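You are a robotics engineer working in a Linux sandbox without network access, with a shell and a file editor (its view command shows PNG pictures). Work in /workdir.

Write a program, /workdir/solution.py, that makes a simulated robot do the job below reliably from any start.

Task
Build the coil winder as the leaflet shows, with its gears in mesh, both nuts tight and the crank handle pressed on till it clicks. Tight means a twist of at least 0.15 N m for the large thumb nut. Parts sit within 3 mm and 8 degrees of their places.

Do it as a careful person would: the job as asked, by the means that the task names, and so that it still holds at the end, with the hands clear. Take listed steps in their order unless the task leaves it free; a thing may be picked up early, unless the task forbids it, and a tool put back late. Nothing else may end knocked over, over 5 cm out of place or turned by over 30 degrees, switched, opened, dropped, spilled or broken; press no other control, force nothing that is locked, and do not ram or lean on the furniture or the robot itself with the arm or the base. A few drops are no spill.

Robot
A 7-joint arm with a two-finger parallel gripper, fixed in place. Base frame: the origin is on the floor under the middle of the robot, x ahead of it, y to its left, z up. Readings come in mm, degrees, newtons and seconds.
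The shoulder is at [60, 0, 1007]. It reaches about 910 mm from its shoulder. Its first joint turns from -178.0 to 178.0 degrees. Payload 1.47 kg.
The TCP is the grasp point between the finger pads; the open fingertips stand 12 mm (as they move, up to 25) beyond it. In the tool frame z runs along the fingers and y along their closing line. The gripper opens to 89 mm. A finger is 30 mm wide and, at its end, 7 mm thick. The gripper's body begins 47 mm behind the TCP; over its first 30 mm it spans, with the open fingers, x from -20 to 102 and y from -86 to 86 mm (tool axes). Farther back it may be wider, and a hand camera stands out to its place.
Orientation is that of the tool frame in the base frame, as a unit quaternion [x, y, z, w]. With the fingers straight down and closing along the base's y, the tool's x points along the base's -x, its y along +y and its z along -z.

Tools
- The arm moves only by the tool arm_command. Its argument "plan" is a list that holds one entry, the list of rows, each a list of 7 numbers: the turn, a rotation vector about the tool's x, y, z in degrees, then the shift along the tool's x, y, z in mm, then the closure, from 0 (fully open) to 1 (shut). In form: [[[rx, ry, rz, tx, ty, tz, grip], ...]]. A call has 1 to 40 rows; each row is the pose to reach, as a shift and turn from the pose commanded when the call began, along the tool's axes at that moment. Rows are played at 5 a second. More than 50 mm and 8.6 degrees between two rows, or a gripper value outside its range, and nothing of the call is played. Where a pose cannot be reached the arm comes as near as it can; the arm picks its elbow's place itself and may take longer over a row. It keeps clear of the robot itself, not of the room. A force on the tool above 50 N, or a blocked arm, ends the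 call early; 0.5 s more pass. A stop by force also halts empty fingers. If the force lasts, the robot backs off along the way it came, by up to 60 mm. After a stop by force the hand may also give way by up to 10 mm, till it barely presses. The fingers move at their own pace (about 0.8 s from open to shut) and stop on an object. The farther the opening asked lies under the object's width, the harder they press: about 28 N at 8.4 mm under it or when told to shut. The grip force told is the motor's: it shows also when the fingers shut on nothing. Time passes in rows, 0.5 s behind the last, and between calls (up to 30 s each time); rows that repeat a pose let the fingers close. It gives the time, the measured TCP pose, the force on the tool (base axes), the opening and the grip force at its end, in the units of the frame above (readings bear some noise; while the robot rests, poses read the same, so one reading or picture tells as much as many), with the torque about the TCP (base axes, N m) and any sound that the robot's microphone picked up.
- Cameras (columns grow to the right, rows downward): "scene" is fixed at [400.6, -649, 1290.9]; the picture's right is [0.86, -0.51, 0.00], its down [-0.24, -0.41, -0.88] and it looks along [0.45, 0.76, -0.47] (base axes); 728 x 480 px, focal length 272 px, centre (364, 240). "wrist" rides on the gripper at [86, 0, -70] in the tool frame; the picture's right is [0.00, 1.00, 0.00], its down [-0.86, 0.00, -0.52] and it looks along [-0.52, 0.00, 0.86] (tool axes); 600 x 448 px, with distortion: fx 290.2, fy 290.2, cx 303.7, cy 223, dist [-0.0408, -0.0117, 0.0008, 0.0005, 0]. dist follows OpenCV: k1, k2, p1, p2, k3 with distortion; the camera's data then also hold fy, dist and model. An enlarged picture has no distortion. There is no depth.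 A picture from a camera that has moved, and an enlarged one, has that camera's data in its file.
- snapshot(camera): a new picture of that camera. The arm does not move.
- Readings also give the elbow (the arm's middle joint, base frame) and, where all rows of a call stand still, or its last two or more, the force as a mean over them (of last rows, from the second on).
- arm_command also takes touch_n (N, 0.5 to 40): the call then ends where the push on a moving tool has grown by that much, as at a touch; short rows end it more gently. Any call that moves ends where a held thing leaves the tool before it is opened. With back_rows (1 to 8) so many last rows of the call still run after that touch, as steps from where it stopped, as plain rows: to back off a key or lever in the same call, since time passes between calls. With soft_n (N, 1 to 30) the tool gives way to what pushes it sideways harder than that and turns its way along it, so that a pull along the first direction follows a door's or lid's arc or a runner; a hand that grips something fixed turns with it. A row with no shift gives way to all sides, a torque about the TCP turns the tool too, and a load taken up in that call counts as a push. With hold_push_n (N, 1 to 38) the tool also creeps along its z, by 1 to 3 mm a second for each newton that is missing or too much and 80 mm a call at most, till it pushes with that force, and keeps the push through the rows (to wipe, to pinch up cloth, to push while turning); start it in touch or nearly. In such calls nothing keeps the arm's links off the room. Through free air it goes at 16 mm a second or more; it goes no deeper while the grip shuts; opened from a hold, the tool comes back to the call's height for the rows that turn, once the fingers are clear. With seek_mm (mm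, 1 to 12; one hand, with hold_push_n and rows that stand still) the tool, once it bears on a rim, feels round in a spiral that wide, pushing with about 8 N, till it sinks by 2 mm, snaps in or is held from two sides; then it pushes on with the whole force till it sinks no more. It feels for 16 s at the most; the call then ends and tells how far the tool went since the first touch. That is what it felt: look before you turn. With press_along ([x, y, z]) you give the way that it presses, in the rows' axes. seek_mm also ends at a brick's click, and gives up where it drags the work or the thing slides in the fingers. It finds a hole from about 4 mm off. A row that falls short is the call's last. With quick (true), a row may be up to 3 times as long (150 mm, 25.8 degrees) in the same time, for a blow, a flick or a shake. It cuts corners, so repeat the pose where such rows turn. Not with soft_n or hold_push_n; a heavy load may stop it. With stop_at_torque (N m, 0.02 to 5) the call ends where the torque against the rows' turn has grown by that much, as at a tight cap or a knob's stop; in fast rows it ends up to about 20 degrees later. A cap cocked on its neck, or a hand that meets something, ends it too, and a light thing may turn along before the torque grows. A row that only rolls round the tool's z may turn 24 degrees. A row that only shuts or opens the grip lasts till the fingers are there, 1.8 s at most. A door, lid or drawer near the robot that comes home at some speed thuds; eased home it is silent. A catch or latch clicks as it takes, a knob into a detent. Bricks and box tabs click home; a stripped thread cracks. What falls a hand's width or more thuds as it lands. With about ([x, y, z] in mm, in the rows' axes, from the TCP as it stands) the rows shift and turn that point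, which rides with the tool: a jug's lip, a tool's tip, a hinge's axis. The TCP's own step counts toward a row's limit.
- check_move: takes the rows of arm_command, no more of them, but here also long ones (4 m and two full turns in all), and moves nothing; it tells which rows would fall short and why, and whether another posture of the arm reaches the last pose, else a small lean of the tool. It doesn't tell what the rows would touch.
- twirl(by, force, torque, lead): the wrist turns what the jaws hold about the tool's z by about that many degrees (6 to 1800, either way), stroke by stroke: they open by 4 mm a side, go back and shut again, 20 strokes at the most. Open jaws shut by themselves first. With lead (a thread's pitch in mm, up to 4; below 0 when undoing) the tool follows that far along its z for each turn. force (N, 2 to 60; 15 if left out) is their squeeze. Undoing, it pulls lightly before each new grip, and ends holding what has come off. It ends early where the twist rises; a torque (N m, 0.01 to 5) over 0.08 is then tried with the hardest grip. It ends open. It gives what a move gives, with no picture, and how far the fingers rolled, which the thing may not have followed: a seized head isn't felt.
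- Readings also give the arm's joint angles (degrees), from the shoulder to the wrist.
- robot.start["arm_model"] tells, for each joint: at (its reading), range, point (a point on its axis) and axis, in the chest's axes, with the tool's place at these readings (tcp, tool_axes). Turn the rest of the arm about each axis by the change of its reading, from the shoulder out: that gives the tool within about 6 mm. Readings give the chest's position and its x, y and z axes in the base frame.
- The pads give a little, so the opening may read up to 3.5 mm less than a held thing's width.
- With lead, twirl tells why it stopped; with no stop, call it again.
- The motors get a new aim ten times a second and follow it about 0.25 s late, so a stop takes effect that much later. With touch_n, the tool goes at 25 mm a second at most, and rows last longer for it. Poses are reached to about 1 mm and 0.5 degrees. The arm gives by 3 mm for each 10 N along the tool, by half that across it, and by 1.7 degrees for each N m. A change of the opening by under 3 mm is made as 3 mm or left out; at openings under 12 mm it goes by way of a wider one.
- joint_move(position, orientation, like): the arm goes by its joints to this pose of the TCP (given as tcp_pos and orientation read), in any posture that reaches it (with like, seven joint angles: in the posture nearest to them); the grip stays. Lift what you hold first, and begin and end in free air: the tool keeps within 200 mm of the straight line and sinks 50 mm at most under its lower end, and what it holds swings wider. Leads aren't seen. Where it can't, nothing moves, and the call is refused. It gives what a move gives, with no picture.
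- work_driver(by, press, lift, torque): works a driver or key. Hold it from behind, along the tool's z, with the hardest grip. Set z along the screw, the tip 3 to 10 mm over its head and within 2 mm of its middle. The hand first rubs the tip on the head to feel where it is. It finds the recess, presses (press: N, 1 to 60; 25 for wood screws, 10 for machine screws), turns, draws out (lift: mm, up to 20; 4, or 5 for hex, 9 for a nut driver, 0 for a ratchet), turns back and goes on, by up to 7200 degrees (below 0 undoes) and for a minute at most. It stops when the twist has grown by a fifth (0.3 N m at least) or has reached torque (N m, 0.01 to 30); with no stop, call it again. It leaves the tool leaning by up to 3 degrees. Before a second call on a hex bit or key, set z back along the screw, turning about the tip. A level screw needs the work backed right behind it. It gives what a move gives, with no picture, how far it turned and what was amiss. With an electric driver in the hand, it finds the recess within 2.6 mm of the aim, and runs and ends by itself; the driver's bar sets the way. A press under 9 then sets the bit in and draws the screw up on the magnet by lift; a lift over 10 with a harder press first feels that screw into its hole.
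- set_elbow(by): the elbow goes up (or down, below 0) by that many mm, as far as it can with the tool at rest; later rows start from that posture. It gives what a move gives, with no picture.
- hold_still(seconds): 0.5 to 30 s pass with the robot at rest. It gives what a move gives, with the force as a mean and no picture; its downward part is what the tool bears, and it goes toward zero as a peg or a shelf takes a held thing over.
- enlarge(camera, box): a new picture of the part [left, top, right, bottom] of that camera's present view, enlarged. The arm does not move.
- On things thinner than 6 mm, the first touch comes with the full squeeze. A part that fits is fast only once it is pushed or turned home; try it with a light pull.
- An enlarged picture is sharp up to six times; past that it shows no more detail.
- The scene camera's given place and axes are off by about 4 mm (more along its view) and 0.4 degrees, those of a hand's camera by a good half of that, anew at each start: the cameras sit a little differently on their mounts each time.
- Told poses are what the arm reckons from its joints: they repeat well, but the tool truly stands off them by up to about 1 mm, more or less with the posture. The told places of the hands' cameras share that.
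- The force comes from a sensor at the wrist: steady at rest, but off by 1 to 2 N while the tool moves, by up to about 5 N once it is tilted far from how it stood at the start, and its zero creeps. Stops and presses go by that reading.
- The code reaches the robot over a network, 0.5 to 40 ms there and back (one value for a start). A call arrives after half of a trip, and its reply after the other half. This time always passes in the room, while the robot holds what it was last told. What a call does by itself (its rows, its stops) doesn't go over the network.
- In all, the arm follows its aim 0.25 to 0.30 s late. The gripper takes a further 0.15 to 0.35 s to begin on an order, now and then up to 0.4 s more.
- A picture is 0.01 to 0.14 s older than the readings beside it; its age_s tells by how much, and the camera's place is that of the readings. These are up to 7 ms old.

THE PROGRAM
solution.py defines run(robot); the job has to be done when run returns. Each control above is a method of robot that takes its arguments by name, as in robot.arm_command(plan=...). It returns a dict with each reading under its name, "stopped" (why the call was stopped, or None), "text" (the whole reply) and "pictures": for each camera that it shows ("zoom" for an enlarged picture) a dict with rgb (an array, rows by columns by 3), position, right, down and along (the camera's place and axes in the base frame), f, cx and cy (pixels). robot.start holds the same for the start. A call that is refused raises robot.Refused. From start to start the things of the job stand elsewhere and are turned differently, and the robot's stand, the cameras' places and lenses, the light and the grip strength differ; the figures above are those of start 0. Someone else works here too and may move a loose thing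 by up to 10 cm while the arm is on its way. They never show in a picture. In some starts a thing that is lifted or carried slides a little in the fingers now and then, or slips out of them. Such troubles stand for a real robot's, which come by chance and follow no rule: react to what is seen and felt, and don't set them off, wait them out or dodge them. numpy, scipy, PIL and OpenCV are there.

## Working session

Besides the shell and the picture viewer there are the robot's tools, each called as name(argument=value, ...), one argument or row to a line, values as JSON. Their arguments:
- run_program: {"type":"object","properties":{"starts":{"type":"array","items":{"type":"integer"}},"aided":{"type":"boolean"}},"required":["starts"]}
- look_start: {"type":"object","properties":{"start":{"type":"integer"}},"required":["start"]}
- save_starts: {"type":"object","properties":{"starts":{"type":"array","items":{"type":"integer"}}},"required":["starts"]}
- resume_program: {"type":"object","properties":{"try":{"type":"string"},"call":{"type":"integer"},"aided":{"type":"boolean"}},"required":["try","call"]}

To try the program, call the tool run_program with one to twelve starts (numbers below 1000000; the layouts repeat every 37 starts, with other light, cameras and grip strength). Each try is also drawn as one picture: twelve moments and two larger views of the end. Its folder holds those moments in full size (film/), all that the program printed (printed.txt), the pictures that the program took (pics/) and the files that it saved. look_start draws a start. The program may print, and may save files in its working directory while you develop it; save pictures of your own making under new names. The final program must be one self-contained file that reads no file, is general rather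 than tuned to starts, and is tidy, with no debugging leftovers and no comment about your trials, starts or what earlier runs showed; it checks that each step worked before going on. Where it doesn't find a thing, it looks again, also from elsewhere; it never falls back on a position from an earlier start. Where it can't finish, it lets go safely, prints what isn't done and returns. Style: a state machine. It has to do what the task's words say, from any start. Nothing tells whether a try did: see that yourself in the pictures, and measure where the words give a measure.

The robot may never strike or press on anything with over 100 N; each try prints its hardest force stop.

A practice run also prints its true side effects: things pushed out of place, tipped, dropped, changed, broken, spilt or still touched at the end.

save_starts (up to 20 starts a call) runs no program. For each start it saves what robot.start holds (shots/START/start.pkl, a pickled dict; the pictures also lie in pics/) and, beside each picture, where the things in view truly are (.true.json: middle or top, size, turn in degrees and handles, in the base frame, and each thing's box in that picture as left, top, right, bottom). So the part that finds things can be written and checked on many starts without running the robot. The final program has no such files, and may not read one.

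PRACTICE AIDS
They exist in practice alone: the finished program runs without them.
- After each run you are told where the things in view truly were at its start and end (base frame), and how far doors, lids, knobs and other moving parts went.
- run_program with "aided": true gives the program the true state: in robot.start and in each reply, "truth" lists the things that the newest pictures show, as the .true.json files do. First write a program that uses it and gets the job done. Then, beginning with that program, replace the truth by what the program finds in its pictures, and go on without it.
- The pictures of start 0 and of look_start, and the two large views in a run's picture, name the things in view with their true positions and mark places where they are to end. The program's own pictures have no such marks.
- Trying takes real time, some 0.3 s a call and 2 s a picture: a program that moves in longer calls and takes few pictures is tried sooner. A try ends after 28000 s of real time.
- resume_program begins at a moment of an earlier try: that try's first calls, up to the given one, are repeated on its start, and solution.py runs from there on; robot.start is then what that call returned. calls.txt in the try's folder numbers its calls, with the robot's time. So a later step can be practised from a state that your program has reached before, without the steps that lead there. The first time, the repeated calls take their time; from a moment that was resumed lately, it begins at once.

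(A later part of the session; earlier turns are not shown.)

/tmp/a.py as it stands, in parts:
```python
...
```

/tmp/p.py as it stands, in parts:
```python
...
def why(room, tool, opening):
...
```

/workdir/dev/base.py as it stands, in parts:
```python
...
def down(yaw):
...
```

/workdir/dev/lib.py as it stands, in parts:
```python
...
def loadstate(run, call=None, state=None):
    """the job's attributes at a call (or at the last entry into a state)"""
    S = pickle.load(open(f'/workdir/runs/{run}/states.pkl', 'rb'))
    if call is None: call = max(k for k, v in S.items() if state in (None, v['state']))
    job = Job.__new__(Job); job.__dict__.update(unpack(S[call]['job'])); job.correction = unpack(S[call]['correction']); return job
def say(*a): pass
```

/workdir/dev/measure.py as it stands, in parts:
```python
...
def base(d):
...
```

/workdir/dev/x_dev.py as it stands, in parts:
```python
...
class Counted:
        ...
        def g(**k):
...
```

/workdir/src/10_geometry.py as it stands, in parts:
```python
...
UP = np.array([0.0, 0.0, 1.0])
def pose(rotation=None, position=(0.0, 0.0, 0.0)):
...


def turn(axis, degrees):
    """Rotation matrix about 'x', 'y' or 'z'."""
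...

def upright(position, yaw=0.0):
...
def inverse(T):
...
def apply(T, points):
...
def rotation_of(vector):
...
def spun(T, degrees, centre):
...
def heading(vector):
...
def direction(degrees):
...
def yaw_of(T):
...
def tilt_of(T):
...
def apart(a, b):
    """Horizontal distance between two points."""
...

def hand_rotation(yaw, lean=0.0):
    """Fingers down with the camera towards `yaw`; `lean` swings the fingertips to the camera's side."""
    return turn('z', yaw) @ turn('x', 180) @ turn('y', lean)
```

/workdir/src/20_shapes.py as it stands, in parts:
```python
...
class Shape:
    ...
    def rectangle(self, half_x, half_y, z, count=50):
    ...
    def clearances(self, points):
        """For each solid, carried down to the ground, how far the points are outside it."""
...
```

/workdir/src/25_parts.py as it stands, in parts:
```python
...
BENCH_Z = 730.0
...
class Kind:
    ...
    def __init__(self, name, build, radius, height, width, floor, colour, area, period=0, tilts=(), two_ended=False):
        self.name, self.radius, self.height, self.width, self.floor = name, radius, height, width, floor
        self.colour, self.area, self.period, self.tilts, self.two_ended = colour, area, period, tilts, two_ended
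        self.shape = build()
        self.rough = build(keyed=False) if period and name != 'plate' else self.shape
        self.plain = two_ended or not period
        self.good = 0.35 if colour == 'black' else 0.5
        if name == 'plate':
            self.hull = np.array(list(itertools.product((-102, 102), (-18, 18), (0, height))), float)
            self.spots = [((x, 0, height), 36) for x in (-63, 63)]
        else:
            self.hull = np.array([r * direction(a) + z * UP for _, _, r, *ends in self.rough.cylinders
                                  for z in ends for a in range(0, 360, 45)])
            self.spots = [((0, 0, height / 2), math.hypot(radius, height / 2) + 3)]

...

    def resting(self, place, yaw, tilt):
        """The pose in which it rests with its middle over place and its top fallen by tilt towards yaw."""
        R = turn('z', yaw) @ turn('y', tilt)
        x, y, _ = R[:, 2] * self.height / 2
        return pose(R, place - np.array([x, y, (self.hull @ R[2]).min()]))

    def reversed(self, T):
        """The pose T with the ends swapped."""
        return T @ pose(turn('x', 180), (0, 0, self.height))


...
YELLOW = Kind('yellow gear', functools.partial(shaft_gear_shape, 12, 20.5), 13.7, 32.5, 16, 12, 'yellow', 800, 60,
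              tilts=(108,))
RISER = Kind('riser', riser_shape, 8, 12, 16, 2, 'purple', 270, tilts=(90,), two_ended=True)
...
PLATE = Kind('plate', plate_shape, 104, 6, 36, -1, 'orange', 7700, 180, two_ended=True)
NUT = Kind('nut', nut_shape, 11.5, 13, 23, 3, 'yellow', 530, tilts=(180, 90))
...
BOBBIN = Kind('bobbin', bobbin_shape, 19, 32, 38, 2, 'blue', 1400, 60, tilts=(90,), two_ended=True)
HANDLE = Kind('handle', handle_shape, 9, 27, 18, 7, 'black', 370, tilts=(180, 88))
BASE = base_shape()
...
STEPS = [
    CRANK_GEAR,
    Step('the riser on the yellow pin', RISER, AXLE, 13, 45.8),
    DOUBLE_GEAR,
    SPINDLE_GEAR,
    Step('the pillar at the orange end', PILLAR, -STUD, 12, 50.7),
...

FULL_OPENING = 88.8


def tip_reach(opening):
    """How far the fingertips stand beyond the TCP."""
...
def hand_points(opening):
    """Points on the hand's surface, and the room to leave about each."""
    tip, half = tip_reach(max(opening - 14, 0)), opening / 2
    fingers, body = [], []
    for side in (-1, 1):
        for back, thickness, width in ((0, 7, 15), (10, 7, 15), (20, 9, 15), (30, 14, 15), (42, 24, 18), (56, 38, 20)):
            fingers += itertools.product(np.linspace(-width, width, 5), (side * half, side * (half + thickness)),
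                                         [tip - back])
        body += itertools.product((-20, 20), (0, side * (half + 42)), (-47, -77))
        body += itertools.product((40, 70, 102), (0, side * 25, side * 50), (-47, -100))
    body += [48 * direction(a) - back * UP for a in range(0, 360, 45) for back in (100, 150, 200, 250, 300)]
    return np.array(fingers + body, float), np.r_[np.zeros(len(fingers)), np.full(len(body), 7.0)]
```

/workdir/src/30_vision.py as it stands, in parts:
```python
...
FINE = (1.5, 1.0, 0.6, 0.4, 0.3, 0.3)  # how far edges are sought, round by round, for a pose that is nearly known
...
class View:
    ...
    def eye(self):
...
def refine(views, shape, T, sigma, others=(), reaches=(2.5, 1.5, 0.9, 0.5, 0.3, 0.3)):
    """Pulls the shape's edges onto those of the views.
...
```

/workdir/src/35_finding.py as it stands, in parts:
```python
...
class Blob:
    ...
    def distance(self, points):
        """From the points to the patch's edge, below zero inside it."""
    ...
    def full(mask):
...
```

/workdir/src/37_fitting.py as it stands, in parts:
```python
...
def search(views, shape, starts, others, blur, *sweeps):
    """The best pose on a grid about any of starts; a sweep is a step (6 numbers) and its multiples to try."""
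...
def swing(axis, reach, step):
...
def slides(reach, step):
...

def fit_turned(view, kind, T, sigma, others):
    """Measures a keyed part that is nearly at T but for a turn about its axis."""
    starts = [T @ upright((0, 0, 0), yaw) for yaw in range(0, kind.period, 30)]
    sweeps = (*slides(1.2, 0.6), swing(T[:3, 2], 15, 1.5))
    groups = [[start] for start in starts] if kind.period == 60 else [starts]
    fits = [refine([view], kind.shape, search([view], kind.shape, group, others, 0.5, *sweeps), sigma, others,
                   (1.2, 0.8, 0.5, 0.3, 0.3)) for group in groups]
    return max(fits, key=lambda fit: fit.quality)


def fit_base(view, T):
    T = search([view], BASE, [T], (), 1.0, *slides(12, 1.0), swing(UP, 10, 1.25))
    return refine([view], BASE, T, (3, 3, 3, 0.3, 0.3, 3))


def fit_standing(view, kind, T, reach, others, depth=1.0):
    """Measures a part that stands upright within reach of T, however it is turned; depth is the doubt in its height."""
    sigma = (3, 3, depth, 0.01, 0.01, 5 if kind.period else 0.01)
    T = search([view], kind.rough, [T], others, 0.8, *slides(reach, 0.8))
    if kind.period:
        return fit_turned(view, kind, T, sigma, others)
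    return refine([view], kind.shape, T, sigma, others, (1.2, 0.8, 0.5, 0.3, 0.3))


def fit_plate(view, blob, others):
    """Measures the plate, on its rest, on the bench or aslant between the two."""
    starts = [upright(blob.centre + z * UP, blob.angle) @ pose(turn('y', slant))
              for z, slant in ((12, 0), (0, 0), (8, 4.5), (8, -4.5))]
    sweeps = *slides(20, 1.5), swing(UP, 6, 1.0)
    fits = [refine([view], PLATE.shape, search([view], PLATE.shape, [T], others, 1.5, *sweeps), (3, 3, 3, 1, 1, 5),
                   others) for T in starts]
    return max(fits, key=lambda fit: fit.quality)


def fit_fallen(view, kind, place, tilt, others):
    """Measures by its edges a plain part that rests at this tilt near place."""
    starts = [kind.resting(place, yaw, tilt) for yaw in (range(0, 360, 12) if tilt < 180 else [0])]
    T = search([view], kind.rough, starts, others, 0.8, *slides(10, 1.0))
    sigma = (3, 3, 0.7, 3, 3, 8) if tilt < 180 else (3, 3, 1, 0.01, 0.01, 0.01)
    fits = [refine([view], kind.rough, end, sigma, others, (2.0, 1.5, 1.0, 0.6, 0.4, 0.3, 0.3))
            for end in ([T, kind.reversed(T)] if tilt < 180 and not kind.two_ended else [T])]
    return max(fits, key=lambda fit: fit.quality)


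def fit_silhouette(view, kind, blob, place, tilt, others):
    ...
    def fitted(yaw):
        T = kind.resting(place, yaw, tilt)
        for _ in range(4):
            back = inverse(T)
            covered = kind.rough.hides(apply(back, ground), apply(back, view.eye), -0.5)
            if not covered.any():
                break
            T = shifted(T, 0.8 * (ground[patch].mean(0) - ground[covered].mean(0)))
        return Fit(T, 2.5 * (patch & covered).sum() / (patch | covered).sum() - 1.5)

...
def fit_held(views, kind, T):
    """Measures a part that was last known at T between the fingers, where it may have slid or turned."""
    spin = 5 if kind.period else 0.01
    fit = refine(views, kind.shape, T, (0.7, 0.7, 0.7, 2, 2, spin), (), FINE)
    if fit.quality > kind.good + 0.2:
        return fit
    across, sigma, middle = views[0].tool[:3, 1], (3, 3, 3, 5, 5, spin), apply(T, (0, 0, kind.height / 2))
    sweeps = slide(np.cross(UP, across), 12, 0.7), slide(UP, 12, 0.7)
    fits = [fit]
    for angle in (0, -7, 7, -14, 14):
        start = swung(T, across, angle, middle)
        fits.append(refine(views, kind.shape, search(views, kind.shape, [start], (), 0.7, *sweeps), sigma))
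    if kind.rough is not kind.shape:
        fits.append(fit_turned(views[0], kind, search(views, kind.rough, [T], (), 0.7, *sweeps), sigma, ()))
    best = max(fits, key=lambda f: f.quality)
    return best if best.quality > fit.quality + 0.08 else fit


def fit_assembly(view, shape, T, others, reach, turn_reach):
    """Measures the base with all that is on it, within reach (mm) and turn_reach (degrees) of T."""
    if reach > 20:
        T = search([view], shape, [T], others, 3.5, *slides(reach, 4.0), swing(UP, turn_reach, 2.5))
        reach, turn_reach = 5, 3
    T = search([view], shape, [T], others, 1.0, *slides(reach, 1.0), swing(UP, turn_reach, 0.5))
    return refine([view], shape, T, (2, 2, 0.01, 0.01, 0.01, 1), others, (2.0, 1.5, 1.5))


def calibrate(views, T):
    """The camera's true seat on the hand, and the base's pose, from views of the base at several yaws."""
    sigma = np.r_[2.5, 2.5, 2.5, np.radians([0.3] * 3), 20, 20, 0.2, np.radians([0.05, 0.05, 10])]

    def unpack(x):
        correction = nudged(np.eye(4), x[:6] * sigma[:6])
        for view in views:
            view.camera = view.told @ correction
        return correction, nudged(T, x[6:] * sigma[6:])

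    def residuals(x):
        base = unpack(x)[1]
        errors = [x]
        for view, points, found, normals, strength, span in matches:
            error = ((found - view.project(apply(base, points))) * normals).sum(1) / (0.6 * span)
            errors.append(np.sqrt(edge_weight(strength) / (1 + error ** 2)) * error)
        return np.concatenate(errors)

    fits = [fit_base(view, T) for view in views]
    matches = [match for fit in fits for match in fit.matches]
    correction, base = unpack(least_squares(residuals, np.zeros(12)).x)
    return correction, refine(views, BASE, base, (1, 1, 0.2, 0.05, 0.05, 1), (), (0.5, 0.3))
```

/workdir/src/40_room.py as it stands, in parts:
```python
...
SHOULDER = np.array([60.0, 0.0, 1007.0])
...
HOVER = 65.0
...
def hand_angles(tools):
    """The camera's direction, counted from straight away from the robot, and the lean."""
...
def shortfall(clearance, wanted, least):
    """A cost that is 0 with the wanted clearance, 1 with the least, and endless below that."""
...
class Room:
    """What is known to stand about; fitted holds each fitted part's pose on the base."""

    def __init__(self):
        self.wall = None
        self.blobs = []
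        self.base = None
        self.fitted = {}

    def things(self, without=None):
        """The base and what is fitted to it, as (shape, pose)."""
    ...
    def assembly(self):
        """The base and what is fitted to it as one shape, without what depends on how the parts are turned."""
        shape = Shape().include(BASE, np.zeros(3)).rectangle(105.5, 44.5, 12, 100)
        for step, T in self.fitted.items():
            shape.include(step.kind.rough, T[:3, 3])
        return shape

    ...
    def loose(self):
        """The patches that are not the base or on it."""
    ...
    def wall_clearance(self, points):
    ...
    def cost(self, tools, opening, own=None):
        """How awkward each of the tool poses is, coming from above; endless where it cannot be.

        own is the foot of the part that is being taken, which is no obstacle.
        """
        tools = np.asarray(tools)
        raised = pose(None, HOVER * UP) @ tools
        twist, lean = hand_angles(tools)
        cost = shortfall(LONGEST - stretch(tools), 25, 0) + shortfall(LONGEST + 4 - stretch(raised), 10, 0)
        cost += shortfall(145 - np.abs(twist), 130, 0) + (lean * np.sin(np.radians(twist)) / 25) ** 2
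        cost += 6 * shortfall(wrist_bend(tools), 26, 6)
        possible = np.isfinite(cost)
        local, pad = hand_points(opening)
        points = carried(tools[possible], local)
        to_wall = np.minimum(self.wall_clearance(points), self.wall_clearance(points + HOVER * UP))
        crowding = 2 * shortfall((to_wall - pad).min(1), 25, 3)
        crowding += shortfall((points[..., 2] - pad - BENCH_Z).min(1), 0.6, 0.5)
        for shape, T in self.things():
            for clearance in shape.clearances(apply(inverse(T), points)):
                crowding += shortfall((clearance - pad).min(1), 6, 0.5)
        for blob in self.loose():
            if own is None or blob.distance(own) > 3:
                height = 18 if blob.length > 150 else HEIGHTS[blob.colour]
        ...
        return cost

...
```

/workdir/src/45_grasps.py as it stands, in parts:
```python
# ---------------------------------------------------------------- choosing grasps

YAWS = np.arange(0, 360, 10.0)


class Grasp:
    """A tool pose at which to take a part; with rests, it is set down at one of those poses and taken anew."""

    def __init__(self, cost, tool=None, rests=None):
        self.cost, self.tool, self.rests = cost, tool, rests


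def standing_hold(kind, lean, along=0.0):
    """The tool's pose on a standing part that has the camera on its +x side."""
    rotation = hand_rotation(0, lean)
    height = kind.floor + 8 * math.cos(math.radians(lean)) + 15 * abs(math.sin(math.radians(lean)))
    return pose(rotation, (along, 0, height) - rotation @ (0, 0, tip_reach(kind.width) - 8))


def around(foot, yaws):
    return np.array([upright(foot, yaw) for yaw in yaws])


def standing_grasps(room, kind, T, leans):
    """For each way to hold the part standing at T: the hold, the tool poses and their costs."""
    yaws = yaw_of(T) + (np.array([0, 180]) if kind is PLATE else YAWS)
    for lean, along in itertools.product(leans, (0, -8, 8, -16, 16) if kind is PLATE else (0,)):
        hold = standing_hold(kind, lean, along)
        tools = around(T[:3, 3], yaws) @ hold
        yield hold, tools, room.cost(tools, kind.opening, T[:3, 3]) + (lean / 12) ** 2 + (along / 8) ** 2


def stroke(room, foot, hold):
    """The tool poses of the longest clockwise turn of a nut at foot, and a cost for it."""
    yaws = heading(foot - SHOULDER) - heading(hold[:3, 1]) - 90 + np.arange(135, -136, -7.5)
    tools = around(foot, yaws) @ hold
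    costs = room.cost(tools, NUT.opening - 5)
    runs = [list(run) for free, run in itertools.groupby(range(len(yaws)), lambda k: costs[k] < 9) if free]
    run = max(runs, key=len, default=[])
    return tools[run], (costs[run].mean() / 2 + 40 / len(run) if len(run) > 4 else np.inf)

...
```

View /tmp/m.png

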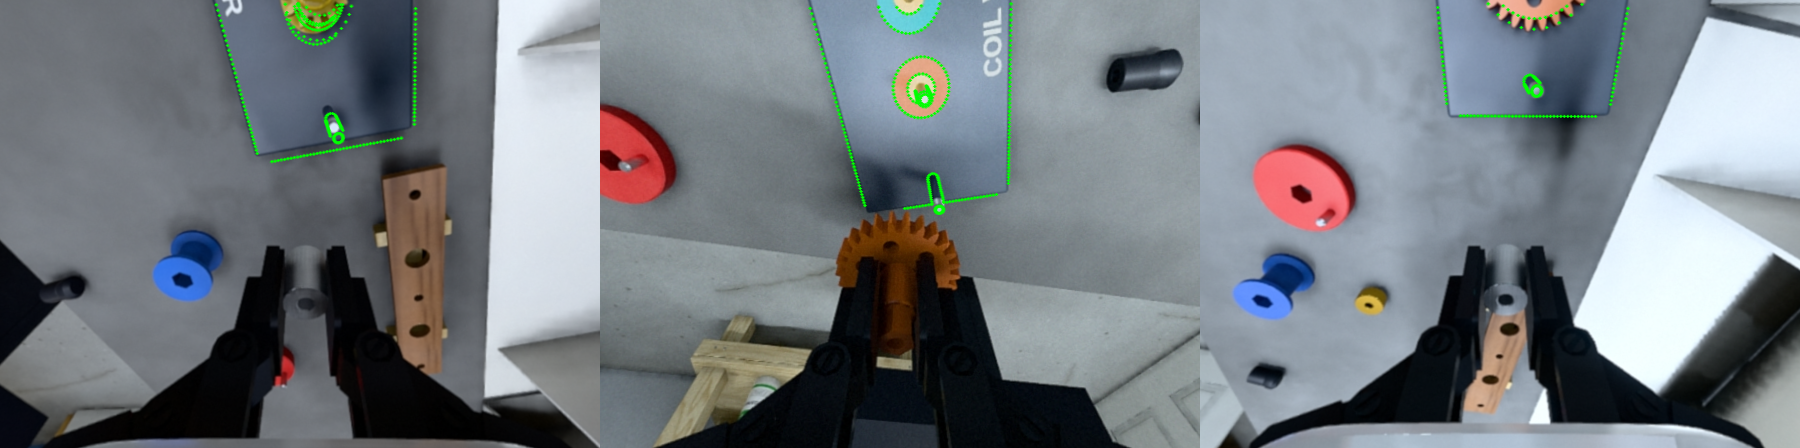

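```bash
cd /workdir && cat > dev/ed.py <<'E'
def sub(f, a, b, n=1):
    s=open(f).read(); assert s.count(a)>=1, (f,a); s=s.replace(a,b,n); open(f,'w').write(s)
def cut(f, a, b, new):
    s=open(f).read(); i=s.index(a); j=s.index(b,i) if b else len(s); open(f,'w').write(s[:i]+new+s[j:])
E
python3 - <<'P'
exec(open('/workdir/dev/ed.py').read())
sub('src/40_room.py',".rectangle(105.5, 44.5, 12, 100)",".rectangle(105.5, 44.5, 12, 100).rectangle(106, 45, 0.3)")
cut('src/37_fitting.py','def fit_assembly','def calibrate','''def fit_assembly(view, shape, T, others, reach, turn_reach):
    """Measures the base with all that is on it, within reach (mm) and turn_reach (degrees) of T."""
    def refined(start, doubt):
        return refine([view], shape, start, (2, 2, 0.01, 0.01, 0.01, doubt), others, (2.0, 1.5, 1.2, 1.2))

    unmoved = refined(T, 0.2)
    if reach > 20:
        T = search([view], shape, [T], others, 3.5, *slides(reach, 4.0), swing(UP, turn_reach, 2.5))
        reach, turn_reach = 5, 3
    moved = refined(search([view], shape, [T], others, 1.0, *slides(reach, 1.0), swing(UP, turn_reach, 0.5)), 1.0)
    return moved if moved.quality > unmoved.quality + 0.05 else unmoved


''')
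P
python3 /tmp/a.py
```

```text
024_start12 0:q0.99 0.3mm 0.2 | 1:q0.94 0.3mm -0.3 | 2:q0.90 0.1mm 0.4 | 3:q0.89 0.1mm 0.2 | 4:q0.85 1.2mm 0.1 | 5:q0.85 0.0mm -0.1 | 6:q0.81 0.3mm 0.0 | 7:q0.81 0.4mm -0.1 | 7:q0.81 1.9mm -0.3 | 7:q0.82 0.4mm 0.2 | 8:q0.82 0.4mm 0.5 | 9:q0.89 1.6mm 0.9 | 10:q0.86 0.2mm 0.2 | 11:q0.91 0.4mm 0.2 0.23
024_start13 0:q0.95 0.5mm 0.6 | 1:q0.90 0.3mm 0.4 | 2:q0.87 0.0mm 0.5 | 3:q0.85 0.3mm 0.4 | 4:q0.80 0.1mm 0.0 | 5:q0.78 0.9mm 0.5 | 6:q0.80 0.0mm -0.1 | 7:q0.85 0.4mm 0.1 | 8:q0.71 0.3mm -0.2 | 9:q0.77 0.2mm 0.1 | 10:q0.72 0.4mm 0.7 | 10:q0.81 0.2mm 0.7 | 10:q0.69 5.8mm 0.1 | 10:q0.84 6.4mm 0.1 | 10:q0.78 1.6mm 0.0 | 10:q0.85 1.2mm 0.1 0.25
024_start16 0:q0.96 0.2mm 0.4 | 1:q0.90 0.1mm 0.3 | 2:q0.89 0.1mm 0.4 | 3:q0.77 0.2mm -0.1 | 4:q0.93 0.6mm 0.3 | 5:q0.94 0.1mm -0.0 | 6:q0.87 0.1mm 0.1 | 7:q0.65 0.7mm 0.4 | 8:q0.86 0.1mm 0.1 | 9:q0.78 1.2mm -0.3 | 10:q0.87 0.3mm -0.2 | 11:q0.83 0.2mm -0.1 | 11:q0.78 1.0mm -0.2 | 11:q0.83 1.7mm 0.0 0.26
024_start0 0:q0.92 0.1mm 0.1 | 1:q0.94 0.0mm 0.0 | 2:q0.87 0.1mm 0.0 | 3:q0.88 0.1mm 0.0 | 4:q0.94 0.7mm 0.5 | 5:q0.84 0.0mm 0.1 | 6:q0.81 0.1mm 0.1 | 7:q0.76 0.1mm -0.1 | 8:q0.81 0.4mm -0.3 | 9:q0.74 0.2mm -0.4 | 9:q0.78 1.1mm -0.3 | 9:q0.71 2.1mm -0.1 | 10:q0.90 0.4mm -0.2 0.27
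024_start14 0:q0.90 0.3mm 0.4 | 1:q0.92 0.0mm -0.0 | 2:q0.89 0.2mm 0.4 | 3:q0.88 0.1mm -0.0 | 4:q0.72 0.7mm 0.2 | 5:q0.47 4.6mm 0.3 | 6:q0.82 0.1mm 0.1 0.19
024_start17 0:q0.98 0.5mm 0.6 | 1:q0.93 0.1mm 0.0 | 2:q0.90 0.0mm 0.1 | 3:q0.85 0.1mm 0.1 | 3:q0.90 0.1mm 0.1 | 3:q0.90 0.1mm 0.1 | 3:q0.89 0.3mm -0.4 | 4:q0.93 0.1mm -0.1 | 5:q0.74 0.3mm -0.1 0.17
```

```bash
cd /workdir && cat > dev/posture.py <<'E'
import re,sys,glob,numpy as np
for f in sorted(glob.glob(f'/workdir/runs/{sys.argv[1]}/log.txt')):
    t=open(f).read(); q=np.array([eval(m) for m in re.findall(r' q=(\[[-\d, ]+\])',t)]); F=np.array([eval(m) for m in re.findall(r' F=(\[[-\d., e]+\])',t)])
    print(f.split('/')[-2], 'q3',q[:,2].min(),q[:,2].max(),'q5',q[:,4].min(),q[:,4].max(),'q6',q[:,5].min(),'q7',q[:,6].min(),q[:,6].max(),'F',round(np.linalg.norm(F,axis=1).max()),'short',t.count('out of reach')-t.count('set_elbow'))
E
python3 dev/posture.py '024_*'; grep -h '^twists' runs/024_*/log.txt | awk '{m=0; gsub(/[][]/," "); for(i=2;i<=NF;i++) if($i>m)m=$i; if(m>0.1) printf "%s ", m}'; grep -h -B1 'TEXT .snap' runs/024_*/log.txt | grep -o 'F=\[[^]]*\]' | tr '\n' ' '
```

```text
024_start0 q3 -52 47 q5 -32 38 q6 21 q7 -141 118 F 5 short 0
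024_start10 q3 -51 59 q5 -34 36 q6 24 q7 -148 116 F 31 short 0
024_start11 q3 -42 46 q5 -32 48 q6 27 q7 -155 126 F 34 short 0
024_start12 q3 -37 56 q5 -95 16 q6 19 q7 -143 160 F 22 short 0
024_start13 q3 -44 49 q5 -37 34 q6 18 q7 -137 128 F 11 short 0
024_start14 q3 -49 46 q5 -35 15 q6 20 q7 -113 112 F 12 short 0
024_start15 q3 -53 46 q5 -38 94 q6 17 q7 -154 132 F 15 short 0
024_start16 q3 -58 50 q5 -39 25 q6 22 q7 -156 128 F 22 short 0
024_start17 q3 -26 46 q5 -24 33 q6 19 q7 -123 120 F 2 short 0
024_start18 q3 -57 52 q5 -67 70 q6 16 q7 -139 129 F 15 short 0
024_start19 q3 -21 59 q5 -37 32 q6 28 q7 -100 136 F 4 short 0
024_start9 q3 -39 61 q5 -30 52 q6 20 q7 -146 115 F 5 short 0
0.26 0.28 0.28 0.24 0.27 0.24 0.26 0.29 0.26 0.29 0.27 0.24 0.29 0.28 0.28 0.27 F=[-9.6, 2.9, 29.4] F=[-6.1, 6.5, 32.4] F=[-0.1, -6.9, 20.6] F=[2.3, 2.9, 14.1] F=[0.8, 5.7, 20.9] F=[-4.4, 1.5, 13.8] 
```

```bash
cd /workdir && python3 - <<'P'
exec(open('/workdir/dev/ed.py').read())
f='src/25_parts.py'
sub(f,"for z in ends for a in range(0, 360, 45)])","for z in ends for a in np.arange(0, 360, 22.5)])")
cut(f,'    def resting(self','    def reversed(self','''    def resting(self, place, rotation):
        """The pose with this rotation in which it touches the level of place, with its middle over that."""
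        x, y, _ = rotation[:, 2] * self.height / 2
        return pose(rotation, place - np.array([x, y, (self.hull @ rotation[2]).min()]))

''')
sub(f,'''FULL_OPENING = 88.8
''','''FULL_OPENING = 88.8
PLAY = 14  # how much wider than a part the fingers open to take it
''')
sub(f,'tip_reach(max(opening - 14, 0))','tip_reach(max(opening - PLAY, 0))')
sub('src/10_geometry.py','def hand_rotation(','''def toppled(yaw, tilt):
    """The rotation of a thing whose top has fallen by tilt towards yaw."""
    return turn('z', yaw) @ turn('y', tilt)


def hand_rotation(''')
f='src/37_fitting.py'
sub(f,'kind.resting(place, yaw, tilt) for','kind.resting(place, toppled(yaw, tilt)) for')
sub(f,'T = kind.resting(place, yaw, tilt)','T = kind.resting(place, toppled(yaw, tilt))')
cut(f,'def fit_turned','def fit_base','''def fit_turned(views, kind, T, sigma, others):
    """Measures a part that is nearly at T but for a turn about its axis."""
    if kind.rough is kind.shape:
        return refine(views, kind.shape, T, sigma, others, FINE)
    starts = [T @ upright((0, 0, 0), yaw) for yaw in range(0, kind.period, 30)]
    sweeps = (*slides(1.2, 0.6), swing(T[:3, 2], 15, 1.5))
    groups = [[start] for start in starts] if kind.period == 60 else [starts]
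    fits = [refine(views, kind.shape, search(views, kind.shape, group, others, 0.5, *sweeps), sigma, others, FINE[1:])
            for group in groups]
    return max(fits, key=lambda fit: fit.quality)


''')
cut(f,'def fit_standing','def fit_plate','''def fit_standing(views, kind, T, others, sweeps, doubt):
    """Measures an upright part within the sweeps of T, however it is turned; doubt is that in its height."""
    T = search(views, kind.rough, [T], others, 0.7, *sweeps)
    return fit_turned(views, kind, T, (2, 2, doubt, 0.01, 0.01, 4 if kind.period else 0.01), others)


''')
sub(f,'fit_turned(views[0], kind,','fit_turned(views, kind,')

f='src/40_room.py'
sub(f,'''    """What is known to stand about; fitted holds each fitted part's pose on the base."""
''','''    """What is known to stand about.

    fitted holds each fitted part's pose on the base, snags the tool poses that proved to be blocked.
    """
''')
sub(f,'''        self.fitted = {}
''','''        self.fitted = {}
        self.snags = []
''')
sub(f,'''        possible = np.isfinite(cost)
''','''        for snag in self.snags:
            cost += 8 * (np.abs(tools - snag) < (0.3, 0.3, 0.3, 6)).all((1, 2))
        possible = np.isfinite(cost)
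''')
sub(f,"own is the foot of the part that is being taken, which is no obstacle.","own is a point on the part that is being taken, which is no obstacle.")

open('src/45_grasps.py','w').write('''# ---------------------------------------------------------------- choosing grasps

YAWS = np.arange(0, 360, 10.0)
LEANS = (-32, -25, -12, 0, 15, 30, 45, 58, 65)  # farther either way, the camera or the wrist meets the bench


class Grasp:
    """A tool pose at which to take a part across width.

    With rests (poses, and a cost for each), the part is set down at one of them and taken anew.
    """

    def __init__(self, cost=np.inf, tool=None, width=0, rests=None):
        self.cost, self.tool, self.width, self.rests = cost, tool, width, rests
        self.opening = round(width + PLAY)


def standing_hold(kind, lean, floor, along=0.0, roll=0.0):
    """The tool's pose on a standing part that has the camera on its +x side, with the fingertips at floor."""
    rotation = turn('x', roll) @ hand_rotation(0, lean)
    height = floor + 8 * math.cos(math.radians(lean)) + 15 * abs(math.sin(math.radians(lean)))
    return pose(rotation, (along, 0, height) - rotation @ (0, 0, tip_reach(kind.width) - 8))


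def around(foot, yaws):
    return np.array([upright(foot, yaw) for yaw in yaws])


def standing_grasps(room, kind, T, leans):
    """For each way to hold the part standing at T: the hold, the tool poses and their costs."""
    foot, floor, yaws, variants = T[:3, 3], kind.floor, YAWS, [(0, 0)]
    if kind is PLATE:
        floor, yaws = max(floor, BENCH_Z + 1.2 - foot[2]), np.array([0, 180])
        variants = list(itertools.product((0, -8, 8, -16, 16), (0, -5, 5, -9, 9)))
    for lean, (along, roll) in itertools.product(leans, variants):
        hold = standing_hold(kind, lean, floor, along, roll)
        tools = around(foot, yaw_of(T) + yaws) @ hold
        awkwardness = (lean / 12) ** 2 + (along / 8) ** 2 + (roll / 5) ** 2
        yield hold, tools, room.cost(tools, round(kind.width + PLAY), foot) + awkwardness


def release_opening(kind):
    return round(kind.width + 9)


def stroke(room, foot, hold):
    """The tool poses of the longest clockwise turn of a nut at foot, and a cost for it."""
    yaws = heading(foot - SHOULDER) - heading(hold[:3, 1]) - 90 + np.arange(135, -136, -7.5)
    tools = around(foot, yaws) @ hold
    costs = room.cost(tools, release_opening(NUT))
    runs = [list(run) for free, run in itertools.groupby(range(len(yaws)), lambda k: costs[k] < 9) if free]
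    run = max(runs, key=len, default=[])
    return tools[run], (costs[run].mean() / 2 + 40 / len(run) if len(run) > 4 else np.inf)


def direct_grasp(room, step, T):
    """The best grasp of the part standing at T with which it can also be put in its place."""
    kind, best = step.kind, Grasp()
    seats, seat_costs = room.seats(step)
    foot, turns = seats[0, :3, 3], np.array([yaw_of(seat) - yaw_of(T) for seat in seats])
    for hold, tools, costs in standing_grasps(room, kind, T, (0, 4, 8, 12, 16, 20, -5, -10, -15)):
        if costs.min() >= best.cost:
            continue
        if kind is NUT:
            at_place = np.full(72, stroke(room, foot, hold)[1])
        else:
            at_place = room.cost(around(foot, np.arange(0, 360, 5.0)) @ hold, release_opening(kind))
        for tool, cost in zip(tools, costs):
            yaws = heading(tool[:3, 1]) + 90 + turns
            cost += (at_place[np.round(yaws / 5).astype(int) % 72] + seat_costs).min()
            if cost < best.cost:
                best = Grasp(cost, tool, kind.width)
    return best


def free_spots(room, kind, point):
    """Clear places on the bench for the part that is now at point, near it or the base, with a cost for each."""
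    sideways = np.cross(UP, room.wall.normal)
    ends = sorted([point @ sideways, room.base[:3, 3] @ sideways])
    spots = np.array([(room.wall.distance - gap) * room.wall.normal + s * sideways + BENCH_Z * UP
                      for gap in range(90, 300, 20) for s in np.arange(ends[0] - 160, ends[1] + 161, 20)])
    clearance = np.min([list(BASE.clearances(apply(inverse(room.base), spots)))[-1]] +
                       [blob.distance(spots) for blob in room.loose() if blob.distance(point) > 3], axis=0)
    radius = np.linalg.norm(spots[:, :2] - SHOULDER[:2], axis=1)
    costs = shortfall(clearance - kind.radius, 45, 15) + shortfall(715 - radius, 40, 0)
    costs += shortfall(radius, 520, 380) + shortfall(room.wall.gap(spots), 140, 60)
    costs += np.linalg.norm(spots - point, axis=1) / 300
    chosen = []
    for k in np.argsort(costs):
        if np.isfinite(costs[k]) and all(apart(spots[k], spot) > 35 for spot, _ in chosen):
            chosen.append((spots[k], costs[k]))
    return chosen[:16]


def rests_at(kind, spot, rotation):
    """The poses in which a part with this rotation, however spun, touches the bench at spot."""
    return np.array([kind.resting(spot, turn('z', yaw) @ rotation) for yaw in YAWS])


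def best_rest(room, kind, T, options, sequel=None):
    """The best of the options, each a Grasp of the part at T and the rotation in which it is to be set down.

    sequel gives for poses of the part the cost of going on from there.
    """
    best, middle = Grasp(), kind.middle(T)
    spots = free_spots(room, kind, middle)
    for grasp, rotation in sorted(options, key=lambda option: option[0].cost):
        for spot, spot_cost in spots:
            if grasp.cost + spot_cost < best.cost:
                rests = rests_at(kind, spot, rotation)
                later = sequel(rests) if sequel else np.zeros(len(rests))
                costs = later + room.cost(rests @ inverse(T) @ grasp.tool, grasp.opening, middle)
                if grasp.cost + spot_cost + costs.min() < best.cost:
                    best = Grasp(grasp.cost + spot_cost + costs.min(), grasp.tool, grasp.width, (rests, later))
    return best


def fetching_grasp(room, kind, T):
    """The best grasp of the part standing at T with which it can be set down within easy reach."""
    grasps = standing_grasps(room, kind, T, (0, 10, 20, 25, 30, 35, 40, 45, -10, -20))
    return best_rest(room, kind, T, [(Grasp(costs.min(), tools[costs.argmin()], kind.width), np.eye(3))
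                                     for _, tools, costs in grasps])


def girth_grasp(kind, T, rotation, turned):
    """The grasp with this rotation that has most of the widest girth of the part at T between the pads.

    The fingertips keep off the bench, also once the part has been turned by the rotation turned.
    """
    girth = np.unique([z for _, _, radius, z0, z1 in kind.rough.cylinders if radius > kind.radius - 1.1
                       for z in range(math.ceil(z0), math.ceil(z1))]) + 0.5 - kind.height / 2
    middles = np.array(list(itertools.product(range(-34, 35), [0], range(-34, 35))), float)
    points = middles[:, None] + girth[:, None] * (T[:3, 2] @ rotation)
    depth = np.minimum(15 - np.abs(points[..., 0]), 14 - np.abs(points[..., 2] + 14))
    overlap = np.minimum(np.clip(depth / 5, 0, 1).sum(1), 14) - 0.01 * np.linalg.norm(middles + 10 * UP, axis=1)
    for R, margin in ((np.eye(3), 1.5), (turned, 2.5)):
        up, lowest = (R @ rotation)[2], ((kind.hull - kind.height / 2 * UP) @ (R @ T[:3, :3])[2]).min()
        overlap[-15 * abs(up[0]) - middles @ up - lowest < margin] = 0
    position = kind.middle(T) - rotation @ (middles[overlap.argmax()] + tip_reach(2 * kind.radius) * UP)
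    return Grasp(8 / overlap.max() if overlap.max() > 1.5 else np.inf, pose(rotation, position), 2 * kind.radius)


def righting_grasps(kind, T):
    """Grasps of the fallen part at T, each with the rotation to which it can turn the part.

    That is nearly upright, so that it settles on its foot, or on its side if it is upside down.
    """
    tilt, towards = tilt_of(T), heading(T[:3, 2])
    steady = 0.55 * math.degrees(math.atan2(kind.radius, kind.height / 2))
    for side, lean in itertools.product((1, -1), LEANS):
        most = LEANS[-1] - lean if side > 0 else lean - LEANS[0]
        lefts = [max(tilt - most, 60)] if tilt > 130 else [left for left in (0, steady / 2, steady) if left < tilt]
        for left in lefts:
            if tilt - left < most + 0.5 and left < 91:
                turned = rotation_of(math.radians(left - tilt) * direction(towards + 90))
                grasp = girth_grasp(kind, T, hand_rotation(towards + 90 - 90 * side, lean), turned)
                grasp.cost += 0 if tilt > 130 else 3 * (left / steady) ** 2
                yield grasp, turned @ T[:3, :3]


def shifting_grasps(kind, T):
    """Grasps of the fallen part at T with which it can be carried as it is: by its girth, or by its ends."""
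    towards = heading(T[:3, 2])
    for side, lean in itertools.product((0, 180), LEANS[1:-2]):
        yield girth_grasp(kind, T, hand_rotation(towards + side, lean), np.eye(3))
    if kind.plain and abs(tilt_of(T) - 90) < 10:
        for side, along in itertools.product((90, -90), (0, -10, 10)):
            position = kind.middle(T) + along * direction(towards + 90)
            position[2] += 1.5 + tip_reach(kind.height) - kind.radius
            yield Grasp(3 + abs(along) / 5, pose(hand_rotation(towards + side), position), kind.height)


def fallen_grasp(room, kind, T):
    """The best grasp of the fallen part at T with which it can be righted, or else be laid down more handily."""
    middle = kind.middle(T)

    def priced(grasp):
        tools = [spun(grasp.tool, yaw, middle) for yaw in (YAWS if tilt_of(T) > 175 else [0])]
        costs = room.cost(tools, grasp.opening, middle)
        return Grasp(grasp.cost + costs.min(), tools[costs.argmin()], grasp.width)

    def sequel(rests):
        return 14 + np.min([grasp.cost + room.cost(rests @ inverse(T) @ grasp.tool, grasp.opening, middle)
                            for grasp in easiest], axis=0)

    rightings = [option for end in ([T, kind.reversed(T)] if kind.two_ended else [T])
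                 for option in righting_grasps(kind, end)]
    options = []
    for grasp, rotation in rightings:
        chosen = priced(grasp)
        options.append((chosen, rotation))
    return best_rest(room, kind, T, options)


def choose_grasp(room, step, T):
    if tilt_of(T) > 20:
        return fallen_grasp(room, step.kind, T)
    grasp = direct_grasp(room, step, T)
    if grasp.cost > 12:
        fetch = fetching_grasp(room, step.kind, T)
        if fetch.cost + 8 < grasp.cost:
            return fetch
    return grasp


def pressing_pose(room, point):
    """The best pose in which the shut fingertips rest on the point."""
    holds = [pose(hand_rotation(0, lean)) @ pose(None, (0, 0, -tip_reach(0))) for lean in (0, 3, 6, 9, 12, 16)]
    tools = np.concatenate([around(point, YAWS) @ hold for hold in holds])
    costs = room.cost(pose(None, 12 * UP) @ tools, 14) + (hand_angles(tools)[1] / 6) ** 2
    return tools[costs.argmin()]
''')
P
```

```text
(no output)
```

```bash
cd /workdir && python3 - <<'P'
exec(open('/workdir/dev/ed.py').read())
f='src/45_grasps.py'
cut(f,'def best_rest','def girth_grasp','''def best_rest(room, kind, T, options, sequel=None):
    """The best of the options, each a Grasp of the part at T and the tool's rotation for setting it down.

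    sequel gives for poses of the part the cost of going on from there.
    """
    best, middle = Grasp(), kind.middle(T)
    spots = free_spots(room, kind, middle)
    for grasp, rotation in sorted(options, key=lambda option: option[0].cost):
        hold = inverse(T) @ grasp.tool
        for spot, spot_cost in spots:
            if grasp.cost + spot_cost + (rotation[2, :2] ** 2).sum() * 4 < best.cost:
                rests = rests_at(kind, spot, rotation @ hold[:3, :3].T)
                later = sequel(rests) if sequel else np.zeros(len(rests))
                cost = grasp.cost + spot_cost + (later + room.cost(rests @ hold, grasp.opening, middle)).min()
                if cost < best.cost:
                    best = Grasp(cost, grasp.tool, grasp.width, (rests, later))
    return best


def fetching_grasp(room, kind, T):
    """The best grasp of the part standing at T with which it can be set down within easy reach."""
    grasps = standing_grasps(room, kind, T, (0, 10, 20, 25, 30, 35, 40, 45, -10, -20))
    return best_rest(room, kind, T, [(Grasp(costs.min(), tools[costs.argmin()], kind.width), hold[:3, :3])
                                     for hold, tools, costs in grasps])


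''')
sub(f,"if grasp.cost + spot_cost + (rotation[2, :2] ** 2).sum() * 4 < best.cost:","if grasp.cost + spot_cost < best.cost:")
sub(f,'''    """Grasps of the fallen part at T, each with the rotation to which it can turn the part.

    That is nearly upright, so that it settles on its foot, or on its side if it is upside down.
    """''','''    """Grasps of the fallen part at T, each with the tool's rotation for setting it down.

    That has it so nearly upright that it settles on its foot, or on its side if it is upside down.
    """''')
sub(f,"yield grasp, turned @ T[:3, :3]","yield grasp, turned @ grasp.tool[:3, :3]")
cut(f,'def fallen_grasp','def choose_grasp','''def fallen_grasp(room, kind, T):
    """The best grasp of the fallen part at T with which it can be righted, or else be laid down more handily."""
    middle = kind.middle(T)
    ends = [T, kind.reversed(T)] if kind.two_ended else [T]
    rightings = sorted((option for end in ends for option in righting_grasps(kind, end)), key=lambda o: o[0].cost)

    def priced(grasp):
        tools = [spun(grasp.tool, yaw, middle) for yaw in (YAWS if tilt_of(T) > 175 else [0])]
        costs = room.cost(tools, grasp.opening, middle)
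        return Grasp(grasp.cost + costs.min(), tools[costs.argmin()], grasp.width)

    def sequel(rests):
        return 14 + np.min([grasp.cost + room.cost(rests @ inverse(T) @ grasp.tool, grasp.opening, middle)
                            for grasp, _ in rightings[:6]], axis=0)

    best = best_rest(room, kind, T, [(priced(grasp), rotation) for grasp, rotation in rightings])
    if best.cost > 20:
        shiftings = sorted(map(priced, shifting_grasps(kind, T)), key=lambda grasp: grasp.cost)[:3]
        shifting = best_rest(room, kind, T, [(grasp, grasp.tool[:3, :3]) for grasp in shiftings], sequel)
        best = min(best, shifting, key=lambda grasp: grasp.cost)
    return best


''')
P
cat > /tmp/p3.py <<'E'
exec(open('/tmp/p.py').read().split("if __name__")[0])
import time
def show(room,kind,T,g,t):
    if g.tool is None: print(kind.name,'NONE',round(time.time()-t,1)); return
    s=f'{kind.name:12s} tilt {tilt_of(T):.0f} cost {g.cost:.1f} w{g.width} pick tw/lean {np.round(hand_angles(g.tool))} mid-in-tool {apply(inverse(g.tool),kind.middle(T)).round(0)}'
    if g.rests:
        r,l=g.rests; tools=r@inverse(T)@g.tool; k=(l+room.cost(tools,g.opening,kind.middle(T))).argmin(); s+=f' rest {r[k,:2,3].round()} tilt {tilt_of(r[k]):.0f} tw/lean {np.round(hand_angles(tools[k]))}'
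    print(s, f'{time.time()-t:.1f}s')
if __name__=='__main__':
  for call in (420,438):
    j=loadstate('024_start0',call); t=time.time(); show(j.room,HANDLE,j.part,choose_grasp(j.room,j.step,j.part),t)
  for run in ('024_start9','024_start17'):
    j=loadstate(run,state='recover'); t=time.time(); g=choose_grasp(j.room,j.step,j.part); show(j.room,PLATE,j.part,g,t); print(why(j.room,g.tool,50))
  j=loadstate('024_start19',state='give_up')
  for st in STEPS:
    for tilt in st.kind.tilts:
      for yaw in ((20,110) if tilt<180 else (0,)):
        T=st.kind.resting(np.array([531.,160,730]),toppled(yaw,tilt)); t=time.time()
        if st.x<=0 or st.kind in (RISER,YELLOW,BOBBIN): show(j.room,st.kind,T,fallen_grasp(j.room,st.kind,T),t)
E
sed -i "s/^    job = Job.__new__(Job); job.__dict__.update(unpack(S\[call\]\['job'\]));/    job = Job.__new__(Job); job.__dict__.update(unpack(S[call]['job'])); job.room.__dict__.setdefault('snags', []);/" dev/lib.py; python3 /tmp/p3.py
```

```text
handle       tilt 87 cost 18.0 w18 pick tw/lean [57.  0.] mid-in-tool [ 0.  0. 19.] rest [398. 357.] tilt 87 tw/lean [11.  0.] 2.6s
handle       tilt 88 cost 7.8 w18 pick tw/lean [-58. -12.] mid-in-tool [-2.  0. 22.] rest [406. 337.] tilt 19 tw/lean [-144.   58.] 0.2s
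plate        tilt 0 cost 10.8 w36 pick tw/lean [-64. -15.] mid-in-tool [-13.   1.  28.] 1.1s
str 627 raised 631 twist -64 lean -15 bend 72 wall 3 floor 7.8 cost 4.2
plate        tilt 0 cost 5.2 w36 pick tw/lean [-79.   8.] mid-in-tool [ 7.  1. 23.] 1.1s
str 509 raised 512 twist -79 lean 8 bend 39 wall 6 floor 8.0 cost 2.3Traceback (most recent call last):
  File "/tmp/p3.py", line 14, in <module>
    j=loadstate('024_start19',state='give_up')
  File "<string>", line 39, in loadstate
ValueError: max() iterable argument is empty
```

```bash
cd /workdir && cat > /tmp/p4.py <<'E'
exec(open('/tmp/p3.py').read().split("if __name__=='__main__':\n  for call")[0])
j=loadstate('024_start9',state='recover'); T=j.part
for roll in (0,5,9,13,-5,-9,-13):
    tool=T@upright((0,0,0),180)@standing_hold(PLATE,0,-1,0,roll); local,pad=hand_points(50); pts=apply(tool,local); c=np.minimum(j.room.wall_clearance(pts),j.room.wall_clearance(pts+HOVER*UP))-pad
    print(roll,why(j.room,tool,50),local[c.argmin()])
j=loadstate('024_start19',state='recover')
for st in STEPS:
    for tilt in st.kind.tilts:
      for yaw in ((20,110) if tilt<180 else (0,)):
        T=st.kind.resting(np.array([531.,160,730]),toppled(yaw,tilt)); t=time.time()
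        if st.x<=0 or st.kind in (RISER,YELLOW,BOBBIN): show(j.room,st.kind,T,fallen_grasp(j.room,st.kind,T),t)
E
python3 /tmp/p4.py
```

```text
0 str 608 raised 612 twist -66 lean 0 bend 59 wall -10 floor 10.5 cost inf [-20. -67. -47.]
5 str 587 raised 590 twist -66 lean 0 bend 50 wall -3 floor 7.8 cost inf [-20. -67. -47.]
9 str 571 raised 574 twist -66 lean 0 bend 44 wall 3 floor 5.6 cost 4.5 [-20. -67. -47.]
13 str 556 raised 558 twist -66 lean 0 bend 38 wall 9 floor 3.5 cost 4.3 [-20. -67. -47.]
-5 str 629 raised 633 twist -66 lean 0 bend 71 wall -32 floor 7.8 cost inf [  -0.  -48. -250.]
-9 str 646 raised 651 twist -66 lean 0 bend 83 wall -50 floor 5.6 cost inf [  -0.  -48. -250.]
-13 str 664 raised 668 twist -66 lean 0 bend 92 wall -65 floor 3.5 cost inf [  -0.  -48. -250.]
orange gear  tilt 122 cost 23.2 w56 pick tw/lean [ 1. -0.] mid-in-tool [ 9.  0. 12.] rest [435. 327.] tilt 122 tw/lean [-1. -0.] 0.5s
orange gear  tilt 122 cost 14.0 w56 pick tw/lean [ 92. -32.] mid-in-tool [12. -0. 12.] rest [432. 309.] tilt 28 tw/lean [-140.   62.] 0.1s
orange gear  tilt 90 cost 8.9 w56 pick tw/lean [  1. -12.] mid-in-tool [12.  0. 12.] rest [432. 309.] tilt 28 tw/lean [-140.   50.] 0.3s
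orange gear  tilt 90 cost 9.8 w56 pick tw/lean [-89.  45.] mid-in-tool [-3.  0.  4.] rest [453. 343.] tilt 14 tw/lean [  9. -31.] 0.6s
riser        tilt 90 cost 8.7 w16 pick tw/lean [ 1. -0.] mid-in-tool [-11.  -0.  19.] rest [451. 302.] tilt 29 tw/lean [-138.   61.] 0.4s
riser        tilt 90 cost 12.8 w16 pick tw/lean [-87.   0.] mid-in-tool [-11.  -0.  19.] rest [450. 296.] tilt 151 tw/lean [-138.   61.] 0.7s
teal gear    tilt 180 cost 10.8 w56 pick tw/lean [62. 58.] mid-in-tool [-8. -0. 16.] rest [458. 346.] tilt 90 tw/lean [ -1. -32.] 0.2s
teal gear    tilt 90 cost 9.3 w56 pick tw/lean [  1. -12.] mid-in-tool [-5.  0. 15.] rest [434. 299.] tilt 19 tw/lean [142.  59.] 0.3s
teal gear    tilt 90 cost 9.8 w56 pick tw/lean [-90.  45.] mid-in-tool [ 2.  0. 15.] rest [452. 342.] tilt 19 tw/lean [  9. -26.] 0.4s
teal gear    tilt 40 cost 6.3 w56 pick tw/lean [  1. -12.] mid-in-tool [-5. -0. 18.] rest [553.  60.] tilt 0 tw/lean [63. 28.] 0.3s
teal gear    tilt 40 cost 6.1 w56 pick tw/lean [-90.  15.] mid-in-tool [ 4.  0. 18.] rest [450. 339.] tilt 0 tw/lean [  9. -25.] 0.3s
yellow gear  tilt 108 cost 22.8 w27.4 pick tw/lean [1. 0.] mid-in-tool [ 5. -0. 17.] rest [438. 289.] tilt 108 tw/lean [ 3. -0.] 1.4s
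yellow gear  tilt 108 cost 16.9 w27.4 pick tw/lean [ 90. -25.] mid-in-tool [ 2.  0. 21.] rest [451. 305.] tilt 22 tw/lean [-139.   61.] 0.1s
pillar       tilt 90 cost 8.4 w18 pick tw/lean [  1. -12.] mid-in-tool [-3. -0. 22.] rest [451. 303.] tilt 19 tw/lean [-139.   59.] 0.2s
pillar       tilt 90 cost 11.4 w18 pick tw/lean [93. 58.] mid-in-tool [-6.  0. 26.] rest [470. 339.] tilt 180 tw/lean [  0. -32.] 0.7s
nut NONE 1.6
nut          tilt 90 cost 7.2 w23.0 pick tw/lean [  1. -12.] mid-in-tool [-11.  -0.  21.] rest [450. 301.] tilt 17 tw/lean [-138.   61.] 0.3s
nut          tilt 90 cost 11.4 w23.0 pick tw/lean [ 89. -12.] mid-in-tool [-11.   0.  21.] rest [450. 301.] tilt 17 tw/lean [-138.   61.] 0.3s
wheel        tilt 164 cost 19.7 w58 pick tw/lean [1. 0.] mid-in-tool [-0. -0. 17.] rest [550.  60.] tilt 164 tw/lean [ 3. -0.] 1.1s
wheel        tilt 164 cost 8.8 w58 pick tw/lean [-89.  45.] mid-in-tool [-12.   0.  17.] rest [460. 347.] tilt 87 tw/lean [ -1. -32.] 0.2s
wheel        tilt 90 cost 9.3 w58 pick tw/lean [  1. -12.] mid-in-tool [ 2. -0. 13.] rest [431. 303.] tilt 18 tw/lean [-140.   60.] 0.3s
wheel        tilt 90 cost 9.6 w58 pick tw/lean [-89.  45.] mid-in-tool [1. 0. 7.] rest [452. 342.] tilt 18 tw/lean [  9. -27.] 0.4s
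bobbin       tilt 90 cost 12.3 w38 pick tw/lean [  1. -12.] mid-in-tool [-6. -0. 14.] rest [451. 303.] tilt 14 tw/lean [-138.   64.] 0.4s
bobbin       tilt 90 cost 11.6 w38 pick tw/lean [93. 45.] mid-in-tool [ 1.  0. 16.] rest [447. 337.] tilt 166 tw/lean [ -1. -31.] 0.9s
handle       tilt 180 cost 10.7 w18 pick tw/lean [64. 58.] mid-in-tool [ 0.  0. 27.] rest [480. 348.] tilt 90 tw/lean [  0. -32.] 0.3s
handle       tilt 88 cost 8.5 w18 pick tw/lean [  1. -12.] mid-in-tool [-2.  0. 22.] rest [451. 303.] tilt 19 tw/lean [-139.   57.] 0.1s
handle       tilt 88 cost 12.2 w18 pick tw/lean [ 90. -12.] mid-in-tool [-2.  0. 22.] rest [451. 303.] tilt 19 tw/lean [-139.   57.] 0.2s
```

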